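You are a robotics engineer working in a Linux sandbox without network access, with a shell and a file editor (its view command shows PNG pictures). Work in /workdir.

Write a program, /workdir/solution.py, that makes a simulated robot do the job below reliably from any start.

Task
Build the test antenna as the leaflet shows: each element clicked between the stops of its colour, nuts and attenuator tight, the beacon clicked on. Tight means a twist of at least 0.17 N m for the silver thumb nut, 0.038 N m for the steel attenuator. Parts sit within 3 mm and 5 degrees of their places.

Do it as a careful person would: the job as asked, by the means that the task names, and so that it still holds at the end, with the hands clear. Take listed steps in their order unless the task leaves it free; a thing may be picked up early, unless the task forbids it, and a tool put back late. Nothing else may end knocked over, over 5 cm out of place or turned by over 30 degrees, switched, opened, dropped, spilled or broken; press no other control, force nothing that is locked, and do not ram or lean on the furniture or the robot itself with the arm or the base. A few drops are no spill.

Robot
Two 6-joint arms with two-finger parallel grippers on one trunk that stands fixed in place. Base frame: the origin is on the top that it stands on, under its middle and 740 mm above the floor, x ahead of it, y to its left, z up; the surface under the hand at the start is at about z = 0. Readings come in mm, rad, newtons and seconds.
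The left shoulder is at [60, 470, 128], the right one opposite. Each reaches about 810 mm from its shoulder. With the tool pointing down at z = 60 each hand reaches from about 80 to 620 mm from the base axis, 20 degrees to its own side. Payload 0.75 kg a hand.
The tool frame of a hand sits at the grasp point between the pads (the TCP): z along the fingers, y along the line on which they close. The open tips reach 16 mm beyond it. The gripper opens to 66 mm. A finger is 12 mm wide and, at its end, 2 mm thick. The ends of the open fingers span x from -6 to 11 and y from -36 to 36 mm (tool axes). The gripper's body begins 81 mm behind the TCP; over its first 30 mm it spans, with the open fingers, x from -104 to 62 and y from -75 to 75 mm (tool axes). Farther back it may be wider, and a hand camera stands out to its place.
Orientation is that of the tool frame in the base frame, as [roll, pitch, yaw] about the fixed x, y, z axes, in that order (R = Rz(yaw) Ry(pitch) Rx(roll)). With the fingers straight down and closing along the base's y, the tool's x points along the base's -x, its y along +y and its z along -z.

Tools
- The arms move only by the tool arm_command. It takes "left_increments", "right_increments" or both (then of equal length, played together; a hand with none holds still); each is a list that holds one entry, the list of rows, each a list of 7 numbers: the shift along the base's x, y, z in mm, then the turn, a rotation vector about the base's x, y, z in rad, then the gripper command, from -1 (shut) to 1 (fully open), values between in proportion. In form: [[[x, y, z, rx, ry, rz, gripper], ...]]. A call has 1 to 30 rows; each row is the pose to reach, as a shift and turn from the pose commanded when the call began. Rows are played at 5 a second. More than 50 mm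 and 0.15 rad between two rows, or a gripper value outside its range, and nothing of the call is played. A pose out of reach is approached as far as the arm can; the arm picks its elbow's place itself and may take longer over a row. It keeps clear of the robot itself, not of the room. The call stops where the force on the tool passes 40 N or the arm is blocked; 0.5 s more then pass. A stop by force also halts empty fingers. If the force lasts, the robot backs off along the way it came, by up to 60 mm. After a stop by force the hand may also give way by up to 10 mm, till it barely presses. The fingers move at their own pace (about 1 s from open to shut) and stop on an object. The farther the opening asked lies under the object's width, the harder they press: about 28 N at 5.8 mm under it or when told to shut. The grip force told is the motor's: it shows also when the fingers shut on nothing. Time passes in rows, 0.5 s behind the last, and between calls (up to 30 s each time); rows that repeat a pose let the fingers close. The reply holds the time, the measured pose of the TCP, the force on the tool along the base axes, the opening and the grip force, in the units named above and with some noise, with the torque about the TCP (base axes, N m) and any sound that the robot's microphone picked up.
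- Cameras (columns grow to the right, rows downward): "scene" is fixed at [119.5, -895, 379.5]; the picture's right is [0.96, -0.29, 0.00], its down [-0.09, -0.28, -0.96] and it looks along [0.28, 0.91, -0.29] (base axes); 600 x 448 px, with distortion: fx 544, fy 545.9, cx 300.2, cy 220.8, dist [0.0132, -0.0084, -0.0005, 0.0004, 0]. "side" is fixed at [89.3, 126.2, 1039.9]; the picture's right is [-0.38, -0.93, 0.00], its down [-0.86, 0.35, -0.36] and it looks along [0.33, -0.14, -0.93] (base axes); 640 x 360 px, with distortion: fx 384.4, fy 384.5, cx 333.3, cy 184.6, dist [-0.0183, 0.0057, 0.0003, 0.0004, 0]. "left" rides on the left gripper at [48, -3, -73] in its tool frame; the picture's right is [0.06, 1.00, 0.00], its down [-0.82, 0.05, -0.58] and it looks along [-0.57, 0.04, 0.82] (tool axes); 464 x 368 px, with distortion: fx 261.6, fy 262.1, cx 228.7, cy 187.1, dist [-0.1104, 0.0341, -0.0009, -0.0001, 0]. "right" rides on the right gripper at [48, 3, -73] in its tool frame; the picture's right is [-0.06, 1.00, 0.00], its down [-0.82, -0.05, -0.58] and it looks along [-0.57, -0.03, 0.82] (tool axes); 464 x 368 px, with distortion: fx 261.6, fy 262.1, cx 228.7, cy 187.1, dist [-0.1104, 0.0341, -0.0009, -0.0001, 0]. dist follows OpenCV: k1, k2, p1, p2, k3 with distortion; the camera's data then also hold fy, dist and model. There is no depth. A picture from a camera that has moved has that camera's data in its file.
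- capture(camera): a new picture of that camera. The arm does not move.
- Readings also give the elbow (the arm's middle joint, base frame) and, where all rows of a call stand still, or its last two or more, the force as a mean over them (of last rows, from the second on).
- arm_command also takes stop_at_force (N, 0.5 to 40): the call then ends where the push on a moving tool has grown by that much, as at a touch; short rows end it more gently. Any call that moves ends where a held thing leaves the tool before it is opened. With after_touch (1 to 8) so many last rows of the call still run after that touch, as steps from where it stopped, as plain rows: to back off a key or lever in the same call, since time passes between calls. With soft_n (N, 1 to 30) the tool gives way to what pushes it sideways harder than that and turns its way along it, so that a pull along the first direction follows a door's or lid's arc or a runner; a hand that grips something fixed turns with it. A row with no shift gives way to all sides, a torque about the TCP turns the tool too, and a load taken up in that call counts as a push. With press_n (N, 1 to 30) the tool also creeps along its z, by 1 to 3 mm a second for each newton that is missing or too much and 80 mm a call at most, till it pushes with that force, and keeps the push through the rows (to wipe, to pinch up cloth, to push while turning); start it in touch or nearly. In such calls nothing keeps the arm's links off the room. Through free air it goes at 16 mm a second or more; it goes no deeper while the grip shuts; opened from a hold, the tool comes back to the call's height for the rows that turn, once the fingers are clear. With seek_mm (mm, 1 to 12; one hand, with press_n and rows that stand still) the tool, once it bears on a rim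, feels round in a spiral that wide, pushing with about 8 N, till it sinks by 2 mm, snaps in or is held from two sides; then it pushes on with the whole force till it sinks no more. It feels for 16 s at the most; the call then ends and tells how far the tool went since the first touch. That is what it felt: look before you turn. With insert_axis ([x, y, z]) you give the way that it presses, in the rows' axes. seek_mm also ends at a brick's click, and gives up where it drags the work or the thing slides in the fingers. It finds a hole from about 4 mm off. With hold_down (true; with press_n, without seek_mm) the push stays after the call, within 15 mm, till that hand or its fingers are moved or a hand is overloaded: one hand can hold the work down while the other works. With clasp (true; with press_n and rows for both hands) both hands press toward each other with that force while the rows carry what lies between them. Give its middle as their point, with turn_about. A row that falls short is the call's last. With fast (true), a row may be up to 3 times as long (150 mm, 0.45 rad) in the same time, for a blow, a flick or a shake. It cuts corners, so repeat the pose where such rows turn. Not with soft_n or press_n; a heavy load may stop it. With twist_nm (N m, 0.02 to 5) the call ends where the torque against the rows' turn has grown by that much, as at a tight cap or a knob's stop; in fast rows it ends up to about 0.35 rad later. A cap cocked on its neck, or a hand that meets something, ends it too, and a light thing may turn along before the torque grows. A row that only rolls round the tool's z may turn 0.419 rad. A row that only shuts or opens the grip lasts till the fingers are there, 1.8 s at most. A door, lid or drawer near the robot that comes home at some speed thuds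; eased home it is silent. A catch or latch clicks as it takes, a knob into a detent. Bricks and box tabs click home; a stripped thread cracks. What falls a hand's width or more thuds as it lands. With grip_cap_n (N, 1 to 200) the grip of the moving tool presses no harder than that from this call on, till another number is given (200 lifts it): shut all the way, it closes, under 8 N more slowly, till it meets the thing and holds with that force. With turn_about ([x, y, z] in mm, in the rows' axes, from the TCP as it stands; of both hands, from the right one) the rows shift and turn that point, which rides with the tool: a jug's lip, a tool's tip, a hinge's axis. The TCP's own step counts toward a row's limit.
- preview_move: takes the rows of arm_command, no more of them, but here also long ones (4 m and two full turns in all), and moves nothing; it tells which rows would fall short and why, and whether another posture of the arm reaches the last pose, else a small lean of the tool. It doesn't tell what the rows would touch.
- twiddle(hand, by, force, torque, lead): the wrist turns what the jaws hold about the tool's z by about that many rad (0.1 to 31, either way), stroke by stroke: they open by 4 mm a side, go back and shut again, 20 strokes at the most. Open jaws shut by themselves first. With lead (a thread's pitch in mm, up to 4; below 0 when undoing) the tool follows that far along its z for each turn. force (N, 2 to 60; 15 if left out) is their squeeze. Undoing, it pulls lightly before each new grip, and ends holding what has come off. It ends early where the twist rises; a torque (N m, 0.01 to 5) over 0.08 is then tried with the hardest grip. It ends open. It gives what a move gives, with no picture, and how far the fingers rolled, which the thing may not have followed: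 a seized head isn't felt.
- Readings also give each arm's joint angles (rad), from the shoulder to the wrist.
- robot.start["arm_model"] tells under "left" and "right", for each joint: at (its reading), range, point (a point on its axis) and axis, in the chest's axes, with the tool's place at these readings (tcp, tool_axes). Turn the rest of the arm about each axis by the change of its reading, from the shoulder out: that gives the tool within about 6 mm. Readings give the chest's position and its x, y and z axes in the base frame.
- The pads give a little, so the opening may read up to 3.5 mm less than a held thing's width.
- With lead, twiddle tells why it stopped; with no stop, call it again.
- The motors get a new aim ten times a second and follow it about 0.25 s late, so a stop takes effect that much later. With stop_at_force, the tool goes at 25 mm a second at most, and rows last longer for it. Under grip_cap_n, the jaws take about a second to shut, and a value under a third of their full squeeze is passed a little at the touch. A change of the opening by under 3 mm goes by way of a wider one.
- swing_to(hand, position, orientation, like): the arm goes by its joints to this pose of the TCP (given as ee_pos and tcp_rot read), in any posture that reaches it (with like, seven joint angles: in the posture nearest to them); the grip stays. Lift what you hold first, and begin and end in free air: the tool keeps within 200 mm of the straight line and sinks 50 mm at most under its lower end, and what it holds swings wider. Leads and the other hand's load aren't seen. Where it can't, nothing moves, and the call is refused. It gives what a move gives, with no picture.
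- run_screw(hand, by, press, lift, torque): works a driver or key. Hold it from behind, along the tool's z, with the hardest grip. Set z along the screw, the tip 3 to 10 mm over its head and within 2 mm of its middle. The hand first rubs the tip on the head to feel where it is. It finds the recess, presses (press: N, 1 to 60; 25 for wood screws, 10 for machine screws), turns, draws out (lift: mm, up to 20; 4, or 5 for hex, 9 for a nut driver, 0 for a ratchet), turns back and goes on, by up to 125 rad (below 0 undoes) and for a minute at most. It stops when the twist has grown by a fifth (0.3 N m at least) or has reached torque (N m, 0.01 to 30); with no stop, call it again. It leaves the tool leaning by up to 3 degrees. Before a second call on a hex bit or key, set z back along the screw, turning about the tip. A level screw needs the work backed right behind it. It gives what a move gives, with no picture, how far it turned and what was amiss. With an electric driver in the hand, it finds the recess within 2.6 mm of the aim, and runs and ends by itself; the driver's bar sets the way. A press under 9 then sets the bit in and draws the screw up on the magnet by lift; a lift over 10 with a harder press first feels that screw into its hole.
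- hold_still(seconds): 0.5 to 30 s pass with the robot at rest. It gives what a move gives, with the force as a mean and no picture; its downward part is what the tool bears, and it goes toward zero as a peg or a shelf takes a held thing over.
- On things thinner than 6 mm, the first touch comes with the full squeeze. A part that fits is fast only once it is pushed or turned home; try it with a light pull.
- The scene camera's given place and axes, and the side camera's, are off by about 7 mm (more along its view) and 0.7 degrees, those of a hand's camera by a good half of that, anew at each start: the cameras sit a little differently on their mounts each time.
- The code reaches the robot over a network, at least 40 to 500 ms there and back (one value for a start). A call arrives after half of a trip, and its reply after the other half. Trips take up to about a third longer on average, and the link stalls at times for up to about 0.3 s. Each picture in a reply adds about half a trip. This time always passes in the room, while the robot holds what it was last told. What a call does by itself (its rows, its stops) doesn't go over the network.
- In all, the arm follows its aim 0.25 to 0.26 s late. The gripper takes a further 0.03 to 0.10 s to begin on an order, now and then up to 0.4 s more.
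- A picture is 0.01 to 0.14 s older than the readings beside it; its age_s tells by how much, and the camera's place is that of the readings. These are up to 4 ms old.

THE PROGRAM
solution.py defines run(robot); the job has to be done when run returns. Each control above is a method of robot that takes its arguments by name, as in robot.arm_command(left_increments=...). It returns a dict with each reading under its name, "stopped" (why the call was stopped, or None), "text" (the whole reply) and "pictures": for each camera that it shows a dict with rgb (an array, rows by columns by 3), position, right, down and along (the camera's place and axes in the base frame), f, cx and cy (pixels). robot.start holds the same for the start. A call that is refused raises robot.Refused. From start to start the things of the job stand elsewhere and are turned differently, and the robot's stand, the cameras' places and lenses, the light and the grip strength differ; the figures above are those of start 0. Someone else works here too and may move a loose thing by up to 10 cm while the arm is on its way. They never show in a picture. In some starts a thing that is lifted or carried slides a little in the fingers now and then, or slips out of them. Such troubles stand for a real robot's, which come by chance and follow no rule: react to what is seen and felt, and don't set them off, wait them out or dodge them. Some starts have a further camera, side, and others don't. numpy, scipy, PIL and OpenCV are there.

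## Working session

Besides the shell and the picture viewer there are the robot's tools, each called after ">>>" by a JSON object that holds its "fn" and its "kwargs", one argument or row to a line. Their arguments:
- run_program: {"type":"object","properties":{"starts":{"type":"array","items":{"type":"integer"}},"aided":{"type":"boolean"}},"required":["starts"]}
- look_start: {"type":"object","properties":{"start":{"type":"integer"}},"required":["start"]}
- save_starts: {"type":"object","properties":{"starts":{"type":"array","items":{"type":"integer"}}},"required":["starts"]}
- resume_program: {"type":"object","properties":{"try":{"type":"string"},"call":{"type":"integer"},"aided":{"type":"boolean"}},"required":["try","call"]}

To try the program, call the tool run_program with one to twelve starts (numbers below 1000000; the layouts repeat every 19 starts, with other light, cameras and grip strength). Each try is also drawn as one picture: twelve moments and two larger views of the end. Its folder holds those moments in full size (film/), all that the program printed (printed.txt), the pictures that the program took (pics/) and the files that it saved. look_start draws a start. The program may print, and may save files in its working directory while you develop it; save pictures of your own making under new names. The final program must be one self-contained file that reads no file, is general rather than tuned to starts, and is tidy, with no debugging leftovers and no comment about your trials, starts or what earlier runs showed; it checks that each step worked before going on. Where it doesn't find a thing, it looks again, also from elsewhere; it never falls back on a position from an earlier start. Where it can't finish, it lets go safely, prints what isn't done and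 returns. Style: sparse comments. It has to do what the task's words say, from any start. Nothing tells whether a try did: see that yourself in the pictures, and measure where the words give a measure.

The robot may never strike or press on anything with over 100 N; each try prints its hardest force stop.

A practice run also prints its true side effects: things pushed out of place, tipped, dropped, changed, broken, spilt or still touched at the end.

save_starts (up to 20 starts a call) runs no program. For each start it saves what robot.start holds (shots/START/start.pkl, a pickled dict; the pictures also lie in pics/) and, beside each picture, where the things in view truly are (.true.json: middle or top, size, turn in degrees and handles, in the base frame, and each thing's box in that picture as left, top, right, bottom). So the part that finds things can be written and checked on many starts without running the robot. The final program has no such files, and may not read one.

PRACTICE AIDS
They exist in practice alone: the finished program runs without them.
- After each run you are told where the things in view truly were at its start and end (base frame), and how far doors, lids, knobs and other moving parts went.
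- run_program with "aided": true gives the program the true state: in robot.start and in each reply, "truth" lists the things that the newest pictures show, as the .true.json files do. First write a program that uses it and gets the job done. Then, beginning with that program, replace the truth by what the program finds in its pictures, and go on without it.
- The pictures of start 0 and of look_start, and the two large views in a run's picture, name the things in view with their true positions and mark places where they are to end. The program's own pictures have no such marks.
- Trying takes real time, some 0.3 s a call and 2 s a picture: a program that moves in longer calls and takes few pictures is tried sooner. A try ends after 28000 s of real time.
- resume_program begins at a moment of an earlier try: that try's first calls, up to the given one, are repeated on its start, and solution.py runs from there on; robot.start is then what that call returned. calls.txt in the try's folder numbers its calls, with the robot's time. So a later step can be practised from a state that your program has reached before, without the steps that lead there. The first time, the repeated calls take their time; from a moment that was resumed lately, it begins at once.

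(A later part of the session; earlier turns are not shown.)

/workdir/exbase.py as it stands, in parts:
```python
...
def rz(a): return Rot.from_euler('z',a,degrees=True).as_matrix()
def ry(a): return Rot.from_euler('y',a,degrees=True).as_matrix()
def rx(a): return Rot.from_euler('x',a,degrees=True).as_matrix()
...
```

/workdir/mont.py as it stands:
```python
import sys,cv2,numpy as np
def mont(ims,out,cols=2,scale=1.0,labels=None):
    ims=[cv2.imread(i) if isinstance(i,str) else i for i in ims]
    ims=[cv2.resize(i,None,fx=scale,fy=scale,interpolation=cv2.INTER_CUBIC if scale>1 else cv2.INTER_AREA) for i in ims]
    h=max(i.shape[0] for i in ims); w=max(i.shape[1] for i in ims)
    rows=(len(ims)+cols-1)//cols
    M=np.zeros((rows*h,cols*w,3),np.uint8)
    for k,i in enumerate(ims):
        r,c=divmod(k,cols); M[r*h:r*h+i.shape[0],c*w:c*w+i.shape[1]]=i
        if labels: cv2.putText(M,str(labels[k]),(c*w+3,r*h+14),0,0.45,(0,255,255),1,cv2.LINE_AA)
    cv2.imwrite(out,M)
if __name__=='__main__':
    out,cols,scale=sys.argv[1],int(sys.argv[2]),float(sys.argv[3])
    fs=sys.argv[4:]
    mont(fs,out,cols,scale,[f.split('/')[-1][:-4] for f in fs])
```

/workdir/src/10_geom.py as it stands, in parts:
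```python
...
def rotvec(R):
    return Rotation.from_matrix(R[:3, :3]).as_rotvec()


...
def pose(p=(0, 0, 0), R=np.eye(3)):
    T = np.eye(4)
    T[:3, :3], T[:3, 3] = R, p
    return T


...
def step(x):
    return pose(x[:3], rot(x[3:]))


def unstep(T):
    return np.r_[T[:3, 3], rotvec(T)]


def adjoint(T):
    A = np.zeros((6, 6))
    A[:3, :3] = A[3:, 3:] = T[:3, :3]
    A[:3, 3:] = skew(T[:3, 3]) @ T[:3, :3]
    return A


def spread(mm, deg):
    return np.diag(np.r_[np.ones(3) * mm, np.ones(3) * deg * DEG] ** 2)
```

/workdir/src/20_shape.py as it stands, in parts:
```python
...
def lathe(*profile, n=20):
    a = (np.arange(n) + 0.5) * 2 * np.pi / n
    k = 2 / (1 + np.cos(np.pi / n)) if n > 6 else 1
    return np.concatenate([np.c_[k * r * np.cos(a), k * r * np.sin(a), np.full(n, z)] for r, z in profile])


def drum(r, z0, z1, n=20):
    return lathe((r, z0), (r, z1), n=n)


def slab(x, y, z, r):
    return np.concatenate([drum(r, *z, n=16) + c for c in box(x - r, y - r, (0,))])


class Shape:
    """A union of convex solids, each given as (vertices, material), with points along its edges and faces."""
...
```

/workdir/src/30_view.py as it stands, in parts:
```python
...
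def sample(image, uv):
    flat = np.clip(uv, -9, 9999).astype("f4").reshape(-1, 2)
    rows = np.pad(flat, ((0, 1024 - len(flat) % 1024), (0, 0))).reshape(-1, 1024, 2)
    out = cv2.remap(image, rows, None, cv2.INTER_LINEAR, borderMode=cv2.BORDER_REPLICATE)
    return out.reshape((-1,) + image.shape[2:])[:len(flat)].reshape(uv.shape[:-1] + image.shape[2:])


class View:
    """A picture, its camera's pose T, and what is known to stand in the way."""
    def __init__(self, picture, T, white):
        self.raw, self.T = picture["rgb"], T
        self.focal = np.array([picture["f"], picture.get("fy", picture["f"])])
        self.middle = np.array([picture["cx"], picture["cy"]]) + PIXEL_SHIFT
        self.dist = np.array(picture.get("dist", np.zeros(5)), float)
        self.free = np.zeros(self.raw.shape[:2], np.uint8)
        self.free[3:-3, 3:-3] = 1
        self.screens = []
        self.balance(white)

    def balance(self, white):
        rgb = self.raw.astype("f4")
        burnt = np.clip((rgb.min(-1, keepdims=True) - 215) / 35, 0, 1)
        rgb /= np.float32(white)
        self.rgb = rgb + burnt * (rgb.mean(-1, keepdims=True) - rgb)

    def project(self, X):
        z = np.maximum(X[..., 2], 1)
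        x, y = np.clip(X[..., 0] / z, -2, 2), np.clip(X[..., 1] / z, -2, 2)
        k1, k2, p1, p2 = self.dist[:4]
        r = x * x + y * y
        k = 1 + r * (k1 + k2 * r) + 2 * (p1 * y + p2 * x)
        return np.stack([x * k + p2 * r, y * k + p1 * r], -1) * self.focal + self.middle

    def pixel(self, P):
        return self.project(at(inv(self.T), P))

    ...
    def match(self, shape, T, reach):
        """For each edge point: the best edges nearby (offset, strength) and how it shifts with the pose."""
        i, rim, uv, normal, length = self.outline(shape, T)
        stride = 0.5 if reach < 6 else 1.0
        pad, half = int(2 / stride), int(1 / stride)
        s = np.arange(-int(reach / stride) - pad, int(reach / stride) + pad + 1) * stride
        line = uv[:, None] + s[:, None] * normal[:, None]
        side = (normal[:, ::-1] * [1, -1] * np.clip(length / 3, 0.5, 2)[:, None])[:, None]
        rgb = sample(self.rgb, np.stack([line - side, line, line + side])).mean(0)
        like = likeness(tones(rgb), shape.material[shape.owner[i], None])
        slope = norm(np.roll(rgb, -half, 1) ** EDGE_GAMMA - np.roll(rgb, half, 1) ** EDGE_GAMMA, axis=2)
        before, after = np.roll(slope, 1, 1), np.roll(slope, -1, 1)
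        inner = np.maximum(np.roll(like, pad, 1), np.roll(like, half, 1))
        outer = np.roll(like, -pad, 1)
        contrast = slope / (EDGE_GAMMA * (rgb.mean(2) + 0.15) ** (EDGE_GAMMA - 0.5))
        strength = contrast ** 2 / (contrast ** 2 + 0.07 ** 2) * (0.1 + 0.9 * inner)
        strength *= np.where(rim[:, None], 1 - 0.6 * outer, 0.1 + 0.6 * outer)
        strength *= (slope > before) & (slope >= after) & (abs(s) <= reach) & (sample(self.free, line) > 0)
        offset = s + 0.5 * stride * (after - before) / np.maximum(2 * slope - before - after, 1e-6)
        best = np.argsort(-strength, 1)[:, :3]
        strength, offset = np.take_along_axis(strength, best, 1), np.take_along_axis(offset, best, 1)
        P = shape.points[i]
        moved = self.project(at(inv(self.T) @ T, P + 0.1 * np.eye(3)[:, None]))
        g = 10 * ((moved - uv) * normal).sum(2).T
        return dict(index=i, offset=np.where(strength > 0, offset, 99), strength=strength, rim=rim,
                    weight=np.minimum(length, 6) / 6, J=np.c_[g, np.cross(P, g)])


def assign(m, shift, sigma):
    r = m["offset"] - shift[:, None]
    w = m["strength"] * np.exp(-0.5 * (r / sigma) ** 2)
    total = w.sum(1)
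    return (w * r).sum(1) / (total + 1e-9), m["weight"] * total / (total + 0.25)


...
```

View /workdir/v/a.png

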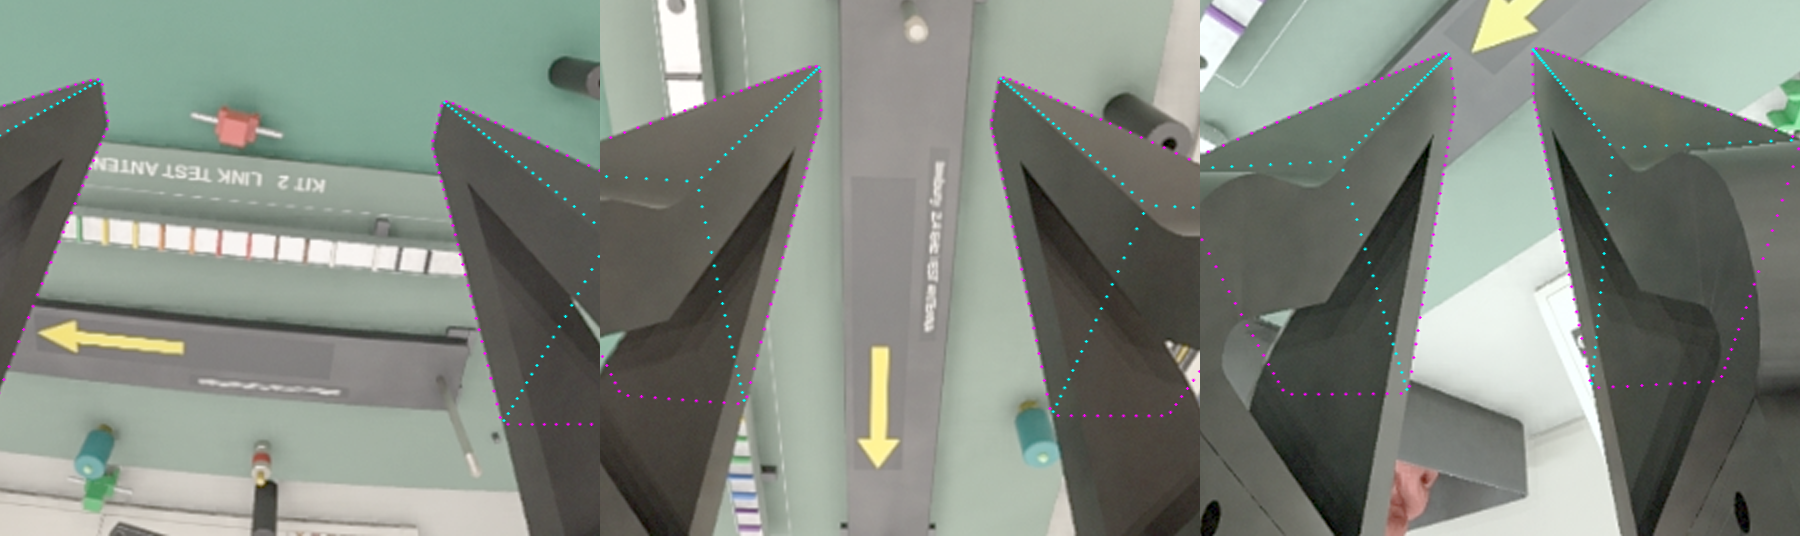

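```bash
cd /workdir; cat > src/25_kit.py <<'E'
# ---------------------------------------------------------------- the kit, in the bench's frame

# Per material: range of log brightness, log(R/G), log(B/G), spread along and across that hue.
COLOURS = {
    "table": (-0.5, 0.3, 0.01, -0.03, 0.05, 0.05), "board": (-0.7, -0.15, -0.16, -0.1, 0.05, 0.04),
    "mat": (-0.7, -0.15, -0.43, -0.15, 0.1, 0.05), "dark": (-1.9, -0.6, 0.0, 0.01, 0.06, 0.05),
    "paper": (-0.1, 0.6, 0.02, -0.04, 0.04, 0.04), "hole": (-2.8, -0.5, 0.01, 0.0, 0.2, 0.2),
    "metal": (-0.7, 0.6, -0.03, -0.02, 0.09, 0.04), "steel": (-0.8, 0.6, -0.02, -0.1, 0.08, 0.05),
    "gold": (-1.0, 0.5, 0.13, -0.65, 0.25, 0.08), "copper": (-0.8, 0.5, 0.45, -0.5, 0.3, 0.12),
    "black": (-2.6, -0.8, -0.01, -0.03, 0.08, 0.08), "white": (-0.6, 0.6, -0.01, -0.05, 0.05, 0.05),
    "cream": (-0.6, 0.6, 0.01, -0.07, 0.08, 0.04), "brown": (-1.5, -0.3, 0.42, -0.3, 0.17, 0.08),
    "red": (-1.0, 0.5, 1.05, -0.1, 0.35, 0.1), "orange": (-0.85, 0.5, 0.6, -0.8, 0.3, 0.12),
    "yellow": (-0.6, 0.6, 0.12, -1.05, 0.4, 0.08), "green": (-1.0, 0.3, -0.85, -0.6, 0.3, 0.08),
    "blue": (-1.0, 0.4, -0.55, 0.5, 0.25, 0.1), "purple": (-1.2, 0.3, 0.42, 0.65, 0.25, 0.1),
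    "teal": (-1.2, 0.1, -0.7, 0.0, 0.25, 0.08),
}
MATERIALS = list(COLOURS)
PALETTE = np.array(list(COLOURS.values()), "f4")

# Per element: the middle of its stops along the boom, and its length.
ELEMENTS = {"white": (-102.2, 62), "black": (-138.2, 68), "brown": (-64, 55), "red": (-30, 54), "orange": (4, 53),
            "yellow": (38, 52), "green": (72, 51), "blue": (106, 50), "purple": (140.1, 49)}
BASE_X, BASE_TOP, STUD_Y, STUD_TOP, BOARD_TOP = 365.6, 21.5, 176.2, 103.8, 8.0
LEG, BOOM_SIDE = 9.6, 15.0


def bench():
    arrow = (BASE_TOP - 1, BASE_TOP + 0.2)
    S = [(slab(130, 380, (0, BOARD_TOP), 10) + [355, 0, 0], "board"),
         (slab(150, 243.7, (0, 0.3), 10) + [140.5, 98.5, 0], "mat"),
         (slab(27.8, 191.8, (BOARD_TOP, BASE_TOP), 4) + [BASE_X, 0, 0], "dark"),
         (box(4.4, (-72, 0.1), arrow) + [357.3, 0, 0], "yellow"),
         (np.r_[box(13.2, (-72,), arrow), box((0,), (-98,), arrow)] + [357.3, 0, 0], "yellow"),
         (box((0, 2), 203.1, (0, 330)) @ ry(30).T + [526.1, 0, 8.5], "paper")]
    for s in (-1, 1):
        stud = [BASE_X, s * STUD_Y, 0]
        S += [(box(112.7, 7, (BOARD_TOP, 17.4)) + [361.1, s * 320.3, 0], "dark"),
              (box(16.8, 3.7, (BOARD_TOP, 15)) + [273, s * 120.1, 0], "dark"),
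              (drum(2.9, BASE_TOP, 90.5, 12) + stud, "steel"),
              (lathe((2.9, 90.5), (2.9, STUD_TOP - 2), (1.4, STUD_TOP), n=12) + stud, "metal")]
        S += [(drum(2.5, BOARD_TOP, 15, 12) + [x, s * y, 0], "dark")
              for x, y in ((295, 236), (360, 236), (425, 236), (450, 60))]
        for t in (-1, 1):
            S += [(box((t * 27.8, t * 34.5), (s * 178, s * 198.5), (BOARD_TOP, 12.5)) + [BASE_X, 0, 0], "dark"),
                  (box((t * 14, t * 34.5), (s * 191.8, s * 198.5), (BOARD_TOP, 12.5)) + [BASE_X, 0, 0], "dark")]
    return Shape(S, 7)


def saddle(half, colour):
    legs = [np.r_[box(half, (s * 7.7, s * 11.3), (4, LEG)), box(half, (s * 10, s * 11.3), (0,))] for s in (-1, 1)]
    return [(solid, colour) for solid in [box(half, 11.3, (LEG, 16.6))] + legs]


def parts():
    S = {colour: saddle(6.8, colour) + [(box(6.8, 6.8, (16.6, 32)), colour),
                                        (drum(1.3, -n / 2, n / 2, 12) @ rx(90).T + [0, 0, 14.3], "metal")]
         for colour, (_, n) in ELEMENTS.items()}
    S["white"] = saddle(10.9, "white") + [
        (box(10.9, 10, (16.6, 30)), "white"), (drum(4.6, 30, 32.6, 12), "gold"), (drum(2.9, 32.6, 39, 12), "gold"),
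        (np.r_[box(1, 27, (15.5, 23.5)), box(1, 31, (19.5,))], "copper")]
    S["post"] = [(drum(9.9, 0, 46), "black"), (drum(3.4, -0.1, 46.1, 12), "hole")]
    S["bush"] = [(drum(12, 0, 12, 28), "cream"), (drum(3.4, -0.1, 12.1, 12), "hole")]
    S["nut"] = [(drum(12.3, 3.7, 14, 28), "metal"), (drum(7, 0, 3.7, 12), "metal"), (drum(3.2, -0.1, 14.1, 12), "hole")]
    S["attenuator"] = [(drum(6.8, 0, 25.7), "steel"), (drum(6.9, 13.5, 20.9), "red"), (drum(2.7, 25.7, 34, 12), "gold")]
    S["beacon"] = [(drum(10.7, 10, 35.1), "teal"), (drum(6.2, 0, 10), "gold")]
    S["boom"] = [(box(190, 7.5, (0, BOOM_SIDE)), "metal")]
    for s in (-1, 1):
        S["boom"] += [(drum(3.7, -0.1, BOOM_SIDE + 0.1, 12) + [s * STUD_Y, 0, 0], "hole")]
        S["boom"] += [(box(1.3, 7.5, (BOOM_SIDE, 18.2)) + [x + s * (13 if colour == "white" else 9), 0, 0], colour)
                      for colour, (x, _) in ELEMENTS.items()]
    return {kind: Shape(solids, 3 if kind == "boom" else 1.5) for kind, solids in S.items()}


def finger(s, length):
    return np.concatenate([box((-1.4 - 0.358 * d, 8.63 + 0.206 * d), (s * 0.099 * d, s * (1.43 + 0.42 * d)), (15.9 - d,))
                           for d in (0, length)])


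BENCH, SHAPES = bench(), parts()
# The two bins, the leaflet's prop and the wall.
FURNITURE = Shape([(v, "dark") for v in (
    box((200, 640), (397, 560), (0, 62)), box((195, 725), (-560, -389), (0, 95)),
    np.r_[box((535, 740), 205, (0,)), box((695,), 205, (290,))], box((745, 760), 560, (0, 400)))], 12)

TIP = np.array([3.6, 0, 15.9])
FINGERS = {s: Shape([(finger(s, 50), "black")]) for s in (-1, 1)}
JAW = Shape([(finger(1, 95), "black"), (box((10, 36), (4, 26), (-70, -40)), "black")], 12)
# The gripper's body with its cameras and the wrist, grown by a margin.
PALM = Shape([(v, "black") for v in (
    box((-38, 36), 82, (-135, -64)), box((30, 70), 20, (-110, -60)),
    box((-114, -45), 34, (-165, -96)), box((-50, 45), 42, (-245, -120)))], 12)


E
cat > src/40_arm.py <<'E'
# ---------------------------------------------------------------- an arm

UPPER, FORE, HAND = np.array([59.5, 0, 300.0]), 300.0, 199.9
LOWEST = np.array([-2.9, -1.2, 0.42, -1.5, 0.35, -2.98])
HIGHEST = np.array([2.9, 1.19, 2.7, 1.5, 2.13, 2.98])
OPEN = 66.0


class Trouble(Exception):
    pass


class Arm:
    """Kinematics, calibrated from the hand's pictures, and moves that allow for the joints' friction.

    cal holds the offsets of the joints, of the camera on its mount, and of the arm's foot on the bench."""

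    def __init__(self, robot, name):
        self.robot, self.name = robot, name
        self.side = 1 if name == "left" else -1
        self.shoulder = np.add(robot.start["arm_model"][name]["point"][1], robot.start["chest position"])
        self.read(robot.start)
        picture = robot.start["pictures"][name]
        axes = np.c_[picture["right"], picture["down"], picture["along"]]
        self.given_mount = step(unstep(inv(self.chain(self.q)[2]) @ pose(picture["position"], axes)))
        self.adopt(np.zeros(18))
        self.info = np.diag(np.r_[np.array([1, 1, 1, 3, 3, 3]) * DEG, [5] * 3, [0.5 * DEG] * 3,
                                  40, 200, 5, [0.5 * DEG] * 2, 3 * DEG] ** -2)
        self.white = np.full(3, 185.0)
        self.slack = np.zeros(6)
        self.opening = OPEN
        self.held = None

    def adopt(self, cal):
        self.cal = cal
        self.mount = self.given_mount @ step(cal[6:12])
        self.foot = pose(self.shoulder) @ step(cal[12:]) @ pose(-self.shoulder)

    def read(self, reply):
        self.reply = reply
        R = Rotation.from_euler("xyz", reply[self.name + "_tcp_rot"]).as_matrix()
        self.q = self.angles(pose(reply[self.name + "_ee_pos"], R))
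        self.gap = reply[self.name + "_finger_gap"]
        self.force = np.array(reply[self.name + "_contact_force"], float)
        return reply

    def chain(self, q):
        """Points on the joints' axes, the axes, and the tool's pose, as the robot reckons them."""
        s, q = -self.side, q / DEG
        R1 = rz(s * q[0]) @ ry(q[1])
        R2 = R1 @ ry(q[2])
        R4 = R2 @ rz(s * q[3]) @ ry(q[4])
        elbow = self.shoulder + R1 @ UPPER
        wrist = elbow + FORE * R2[:, 2]
        return (np.array([self.shoulder, self.shoulder, elbow, wrist, wrist, wrist]),
                np.array([s * EZ, R1[:, 1], R1[:, 1], s * R2[:, 2], R4[:, 1], s * R4[:, 2]]),
                pose(wrist + HAND * R4[:, 2], R4 @ rz(s * q[5])))

    def angles(self, T):
        s, upper, bend = -self.side, norm(UPPER), np.arctan2(UPPER[0], UPPER[2])
        w = T[:3, 3] - HAND * T[:3, 2] - self.shoulder
        waist = np.arctan2(w[1], w[0])
        e = np.arccos(np.clip((w @ w - upper ** 2 - FORE ** 2) / (2 * upper * FORE), -1, 1))
        lean = np.arctan2(np.hypot(w[0], w[1]), w[2]) - np.arctan2(FORE * np.sin(e), upper + FORE * np.cos(e))
        M = (rot(waist * EZ) @ rot((lean + e) * EY)).T @ T[:3, :3]
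        return np.array([s * waist, lean - bend, e + bend, s * np.arctan2(M[1, 2], M[0, 2]),
                         np.arccos(np.clip(M[2, 2], -1, 1)), s * np.arctan2(M[2, 1], -M[2, 0])])

    def tool(self, q=None):
        return self.foot @ self.chain((self.q if q is None else q) + self.cal[:6])[2]

    def joints(self, T):
        return self.angles(inv(self.foot) @ T) - self.cal[:6]

    def reaches(self, T):
        q = self.joints(T)
        return bool(np.all((LOWEST < q) & (q < HIGHEST)))

    def jacobian(self, point, q=None):
        origins, axes, _ = self.chain((self.q if q is None else q) + self.cal[:6])
        axes = axes @ self.foot[:3, :3].T
        return np.r_[np.cross(axes, point - at(self.foot, origins)).T, axes.T]

    # ---- moves

    def aim(self, q, slack):
        """The command that rests the joints at q; slack is where each stands in its band of friction (-1 to 1)."""
        origins, axes, T = self.chain(q)
        load = np.zeros(6)
        for kg, middle, n in ((0.8, 0.3 * origins[1] + 0.7 * origins[2], 2),
                              (0.85, 0.4 * origins[2] + 0.6 * origins[3], 3), (0.9, at(T, [-12, 0, -125]), 5)):
            load[:n] -= 9.81e-3 * kg * np.cross(axes[:n], middle - origins[:n])[:, 2]
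        band = [0.16, 0.53, 0.03, 0.15, 0.23, 0.25] + abs(load) * [0, 0.08, 0.13, 0.25, 0.4, 0]
        return self.chain(q + DEG * (band * slack - 0.15 * load))[2]

    def play(self, path, opening=None, slack=None, **options):
        """Plays joint angles row by row, until the end or a stop."""
        self.opening = self.opening if opening is None else opening
        grip = float(np.clip(2 * self.opening / OPEN - 1, -1, 1))
        q, s, aim = self.q, self.slack, self.aim(self.q, self.slack)
        origin, rows = aim, []
        for goal in path:
            s = np.clip(s + (goal - q) / (0.15 * DEG), -1, 1) if slack is None else slack
            new = self.aim(goal, s)
            shift, turn = new[:3, 3] - aim[:3, 3], rotvec(new @ inv(aim))
            n = int(max(norm(shift) / 49, norm(turn) / 0.148)) + 1
            rows += [(pose(aim[:3, 3] + shift * k / n, rot(turn * k / n) @ aim[:3, :3]), s) for k in range(1, n + 1)]
            q, aim = goal, new
        for k in range(0, len(rows), 30):
            steps = [[*(T[:3, 3] - origin[:3, 3]), *rotvec(T @ inv(origin)), grip] for T, _ in rows[k:k + 30]]
            self.read(self.robot.arm_command(**{self.name + "_increments": [np.array(steps).tolist()]}, **options))
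            origin, self.slack = rows[k:k + 30][-1]
            if self.reply["stopped"]:
                self.slack = np.zeros(6)
                break
        return self.reply

    def between(self, a, b, pace=35.0):
        """Joint angles from a to b, at most pace mm apart."""
        T = [self.tool(a + (b - a) * t) for t in np.linspace(0, 1, 4)]
        n = 3 * max(max(norm(v[:3, 3] - u[:3, 3]) / pace, norm(rotvec(v @ inv(u))) / 0.125) for u, v in zip(T, T[1:]))
        return list(np.linspace(a, b, int(n) + 2)[1:])

    def straight(self, A, B, pace=20.0):
        shift, turn = B[:3, 3] - A[:3, 3], rotvec(B @ inv(A))
        n = int(max(norm(shift) / pace, norm(turn) / 0.125)) + 1
        return [self.joints(pose(A[:3, 3] + shift * k / n, rot(turn * k / n) @ A[:3, :3])) for k in range(1, n + 1)]

    def line(self, T, pace=20.0, **options):
        return self.play(self.straight(self.tool(), T, pace), **options)

    def grip(self, opening, **options):
        return self.play([self.q], opening, **options)

    def settle(self, T, point=TIP, across=0.35, along=1.2, deg=(0.6, 0.6, 0.6), tries=8):
        """Corrects until a point of the tool is where the pose T has it, sparing the joints reversals."""
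        tolerance = np.r_[across, across, along, np.array(deg) * DEG]
        for attempt in range(tries + 1):
            now = self.tool()
            error = np.r_[at(T, point) - at(now, point), rotvec(T @ inv(now))] / tolerance
            miss = max(norm(error[:2]), *abs(error[2:]))
            if miss < 1 or attempt == tries:
                return miss
            J = self.jacobian(at(now, point)) / tolerance[:, None]
            choices = []
            for free in itertools.product((1, 0), repeat=6):
                dq = np.linalg.lstsq(J * free, error, rcond=None)[0] * free
                cost = np.array([0.3, 1.5, 0.6, 0.2, 0.3, 0.05]) @ (abs(np.sign(dq) - self.slack) / 2 * free)
                choices.append((cost + 0.02 * sum(free) + 2 * np.sum((J @ dq - error) ** 4), tuple(dq)))
            dq, before, was = np.array(min(choices)[1]), self.q, self.slack
            slack = np.where(dq == 0, was, was + 0.65 * (np.sign(dq) - was))
            self.play([before + dq], slack=slack)
            moved = (self.q - before) * np.sign(dq) > np.maximum(0.4 * abs(dq), 0.03 * DEG)
            self.slack = np.where(dq == 0, was, np.where(moved, np.sign(dq), np.clip(slack, -0.5, 0.5)))

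    # ---- pictures

    def look(self):
        picture = self.robot.capture(camera=self.name)["pictures"][self.name]
        view = View(picture, None, self.white)
        view.q, view.gap = self.q, self.gap
        self.pose_view(view)
        return view

    def pose_view(self, view, margin=3):
        view.tool = self.tool(view.q)
        view.T = view.tool @ self.mount
        view.free[3:-3, 3:-3] = 1
        for s, solid in itertools.product((-1, 1), JAW.solids):
            uv = view.project(at(inv(self.mount), (solid + [0, view.gap / 2, 0]) * [1, s, 1]), bend=False)
            outline = cv2.convexHull(uv.round().astype(np.int32))
            cv2.fillConvexPoly(view.free, outline, 0)
            cv2.polylines(view.free, [outline], True, 0, 2 * margin)

    def camera_jacobian(self, view):
        ahead = np.kron(np.eye(2), view.T[:3, :3].T)
        foot = adjoint(inv(view.T) @ self.foot @ pose(self.shoulder))
        return np.c_[ahead @ self.jacobian(view.T[:3, 3], view.q), np.eye(6), foot]

    def calibrate(self, views, reaches, fingers=False):
        """Refines cal so that the bench, and the fingers if asked, fit the edges in the views."""
        start = self.cal
        for reach in reaches:
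            terms = []
            for view in views:
                J = self.camera_jacobian(view)
                terms.append((view.match(BENCH, np.eye(4), reach), -adjoint(view.T), J))
                if fingers:
                    view.free[3:-3, 3:-3] = 1
                    for s, shape in FINGERS.items():
                        T = pose([0, s * view.gap / 2, 0])
                        m = view.match(shape, view.tool @ T, 2 * reach - 3)
                        m["weight"] *= m["rim"] & (shape.points[m["index"], 2] > -28)
                        terms.append((m, -adjoint(inv(T) @ self.mount), np.eye(6, 18, 6)))
            x = np.zeros(18)
            for sigma in np.geomspace(reach / 2, max(0.6, reach / 8), 5):
                info, pull = self.info.copy(), self.info @ (start - self.cal - x)
                for m, A, J in terms:
                    G = m["J"] @ A
                    r, w = assign(m, G @ (J @ x), sigma)
                    H = G.T * w @ G / sigma ** 2
                    damped = J.T @ np.linalg.inv(np.eye(6) + H @ spread(0.25, 0.06))
                    info += damped @ H @ J
                    pull += damped @ (G.T @ (w * r)) / sigma ** 2
                x += np.linalg.solve(info, pull)
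            self.adopt(self.cal + x)
            for view in views:
                self.pose_view(view, max(3, int(reach)))
        self.info = info

    def locate(self, views):
        """Finds the bench with no first guess: lays what is green in the views over its plan, then calibrates."""
        plan = np.zeros((300, 400), "f4")
        for solid, material in zip(BENCH.solids, BENCH.material):
            corners = cv2.convexHull((solid[:, 1::-1] / 4 + [200, 50]).round().astype(np.int32))
            cv2.fillConvexPoly(plan, corners, float(MATERIALS[material] in ("board", "mat")))
        rays, green, raw = [], [], []
        for view in views:
            self.pose_view(view, 25)
            v, u = np.nonzero(view.free[::9, ::9])
            raw.append(cv2.blur(view.raw, (5, 5))[9 * v, 9 * u] + 5.0)
            green.append(np.log(raw[-1]) @ [-1, 2, -1])
            rays.append(view.rays(9 * np.c_[u, v]) @ view.T[:3, :3])
        raw, green = np.concatenate(raw), np.concatenate(green)
        green = np.clip((green - np.median(green[abs(green - 0.04) < 0.12]) - 0.06) / 0.12, 0, 1)
        scale = np.diag(self.info) ** -0.5

        def floor(z):
            self.adopt(z * scale)
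            points = []
            for view, d in zip(views, rays):
                C = self.tool(view.q) @ self.mount
                d = d @ C[:3, :3].T
                points.append(C[:3, 3] + d * ((6 - C[2, 3]) / np.minimum(d[:, 2], -0.05))[:, None])
            return np.concatenate(points)

        def misfit(z, soft):
            return sample(soft, floor(z)[:, 1::-1] / 4 + [200, 50]) - green

        def descend(z, blurs):
            for blur in blurs:
                soft = cv2.GaussianBlur(plan, (0, 0), blur / 4)
                for _ in range(3):
                    J = np.stack([(misfit(z + e, soft) - misfit(z - e, soft)) / (2 * e.max())
                                  for e in np.diag(np.minimum(0.3, 3 / scale))], 1)
                    z = z - np.linalg.solve(J.T @ J + np.eye(18), J.T @ misfit(z, soft) + z)
            return np.sum(misfit(z, soft) ** 2) + z @ z, tuple(z)

        rough = min(descend(np.eye(18)[13] * y / scale, (25,)) for y in (-150, -50, 50, 150))[1]
        P = floor(np.array(descend(np.array(rough), (14, 7))[1]))
        board = (green > 0.9) & (abs(P[:, 0] - 355) < 115) & (abs(P[:, 1]) < 365)
        if board.sum() < 100:
            raise Trouble("the bench is not in sight")
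        self.white = (np.median(raw[board], axis=0) - 5) / [0.547, 0.65, 0.588]
        for view in views:
            view.balance(self.white)
            self.pose_view(view, 20)
        self.calibrate(views, (20, 12, 8, 5, 3), fingers=True)


E
python3 - <<'E'
s=open('/workdir/src/30_view.py').read()
s=s.replace(' + PIXEL_SHIFT','').replace('np.roll(rgb, -half, 1) ** EDGE_GAMMA - np.roll(rgb, half, 1) ** EDGE_GAMMA','np.roll(rgb, -half, 1) - np.roll(rgb, half, 1)').replace('slope / (EDGE_GAMMA * (rgb.mean(2) + 0.15) ** (EDGE_GAMMA - 0.5))','slope / np.sqrt(rgb.mean(2) + 0.15)')
open('/workdir/src/30_view.py','w').write(s)
s=open('/workdir/src/40_arm.py').read()
a=s.index("        for s, solid in itertools.product((-1, 1), JAW.solids):"); b=s.index("    def camera_jacobian")
s=s[:a]+'''        for s, solid in itertools.product((-1, 1), JAW_SLICES):
            uv = view.pixel(at(view.tool, (solid + [0, view.gap / 2, 0]) * [1, s, 1]))
            outline = cv2.convexHull(uv.round().astype(np.int32))
            cv2.fillConvexPoly(view.free, outline, 0)
            cv2.polylines(view.free, [outline], True, 0, 2 * margin)

'''+s[b:]
open('/workdir/src/40_arm.py','w').write(s)
s=open('/workdir/src/25_kit.py').read()
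s=s.replace("def finger(s, length):","def finger(s, *depths):").replace("for d in (0, length)","for d in depths").replace("finger(s, 50)","finger(s, 0, 50)").replace("finger(1, 95)","finger(1, 0, 95)")
s=s.replace("# The gripper's body","JAW_SLICES = [finger(1, d, d + 15) for d in range(0, 90, 15)] + [box((0, 26), (5, 26), (-70, -44))]\n# The gripper's body")
open('/workdir/src/25_kit.py','w').write(s)
E
cat > dev.py <<'E'
import os; os.environ['OMP_NUM_THREADS']=os.environ['OPENBLAS_NUM_THREADS']='1'
import pickle,sys,time,json,glob
for f in sorted(glob.glob('/workdir/src/[1-8]*.py')): exec(compile(open(f).read(),f,'exec'))
from mont import mont
np.set_printoptions(precision=2, suppress=True, linewidth=200)
Y0=[-60,40,-110,-60,-60,-10,-60,-60,40,40,-60,-60,-10,40,40,-60,-110,-110,-110]
U=np.array([1,1,1,DEG,DEG,DEG])
def pics(r): return [dict(l,key=(r,i),y0=Y0[int(r.split('start')[1])%19]) for i,l in enumerate([l for l in pickle.load(open(f'runs/{r}/log.pkl','rb')) if l['kind']=='pic'])]
def draw(v,items,sc=2,mask=False):
    im=v.raw[...,::-1].copy()
    if mask: im[v.free==0]=im[v.free==0]//2+np.array([90,0,0],'u1')
    im=cv2.resize(im,None,fx=sc,fy=sc,interpolation=cv2.INTER_CUBIC)
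    for sh,T in items:
        i,rim,uv,n,ln=v.outline(sh,T)
        for u,r in zip(uv,rim): cv2.circle(im,tuple((((u+.5)*sc-.5)*8).round().astype(int)),6,(255,0,255) if r else (255,255,0),-1,cv2.LINE_AA,3)
    return im
class Fake:
    def __init__(s,start): s.start=start
    def capture(s,camera): return {'pictures':{camera:s.pic}}
E
cat > t1.py <<'E'
from dev import *
cams=pickle.load(open('cams1.pkl','rb')); ims=[]
for s in (1,18,23,101):
    LL=pics(f'006_start{s}'); R=Fake(pickle.load(open(f'shots/{s if s!=23 else 4}/start.pkl','rb')))
    for h in ('left','right'):
        A=Arm(R,h); L=[l for l in LL if l['hand']==h]; t=time.time()
        def lk(l): R.pic=l['pic']; A.q=A.angles(pose(l['p'],l['R'])); A.gap=l['gap']; return A.look()
        V=[lk(L[i]) for i in (0,2,3,6,10)]; A.locate(V); t=time.time()-t
        E=np.array([(cams[l['key']]['T']@inv(A.mount)-lk(l).tool)[:3,3] for l in L[6:]]); print(s,h,'%.1fs'%t,A.cal[:6]/DEG,A.cal[12:]/U,np.median(abs(E),0),abs(E).max(0))
        if s in(1,101) and h=='left': ims+=[draw(lk(L[i]),[(BENCH,np.eye(4))],1,True) for i in (6,7,9)]
mont(ims,'v/a.png',3)
E
python3 t1.py
```

```text
1 left 3.1s [-0.44  0.77 -0.16 -0.63 -1.84  1.81] [ -5.72 -39.75   2.25  -0.3   -0.24  -0.57] [0.37 0.23 0.19] [1.11 0.57 0.52]
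1 right 1.6s [-0.37  0.42  0.44 -0.64  1.08 -0.93] [  6.31 -39.92   1.67   0.29  -0.26   0.55] [0.19 0.29 0.29] [0.75 4.92 0.63]
18 left 1.8s [-0.12  0.04 -0.35 -1.32  2.    0.74] [  5.1  109.48   1.01  -0.09   0.52  -0.49] [0.19 0.57 0.54] [0.82 1.11 1.25]
18 right 1.8s [ 0.16 -0.63 -0.08  1.57  0.19 -2.19] [ -0.47 110.1    0.6   -0.03   0.71  -0.77] [0.13 0.48 0.51] [1.22 0.9  2.83]
23 left 2.7s [ 0.15  0.76 -0.39 -3.51  0.75 -1.47] [ 1.4  58.85  2.3  -0.05 -0.09 -0.93] [0.22 0.38 0.48] [2.22 0.96 1.18]
23 right 3.2s [0.05 0.15 0.05 1.97 2.51 1.4 ] [ 8.66 57.41  1.25  0.18  0.16 -0.69] [0.17 0.23 0.13] [0.25 1.24 0.84]
101 left 2.8s [-0.14  0.26  0.02  2.98  2.87 -2.85] [10.46 64.46  3.48 -0.2   0.29  0.6 ] [0.11 0.22 0.74] [0.74 1.05 1.28]
101 right 1.4s [-0.49 -0.31 -0.27  2.1  -2.92 -2.95] [-11.25  57.61   0.88   0.21   0.6   -0.12] [0.59 1.05 0.82] [13.18 18.5   3.14]
```

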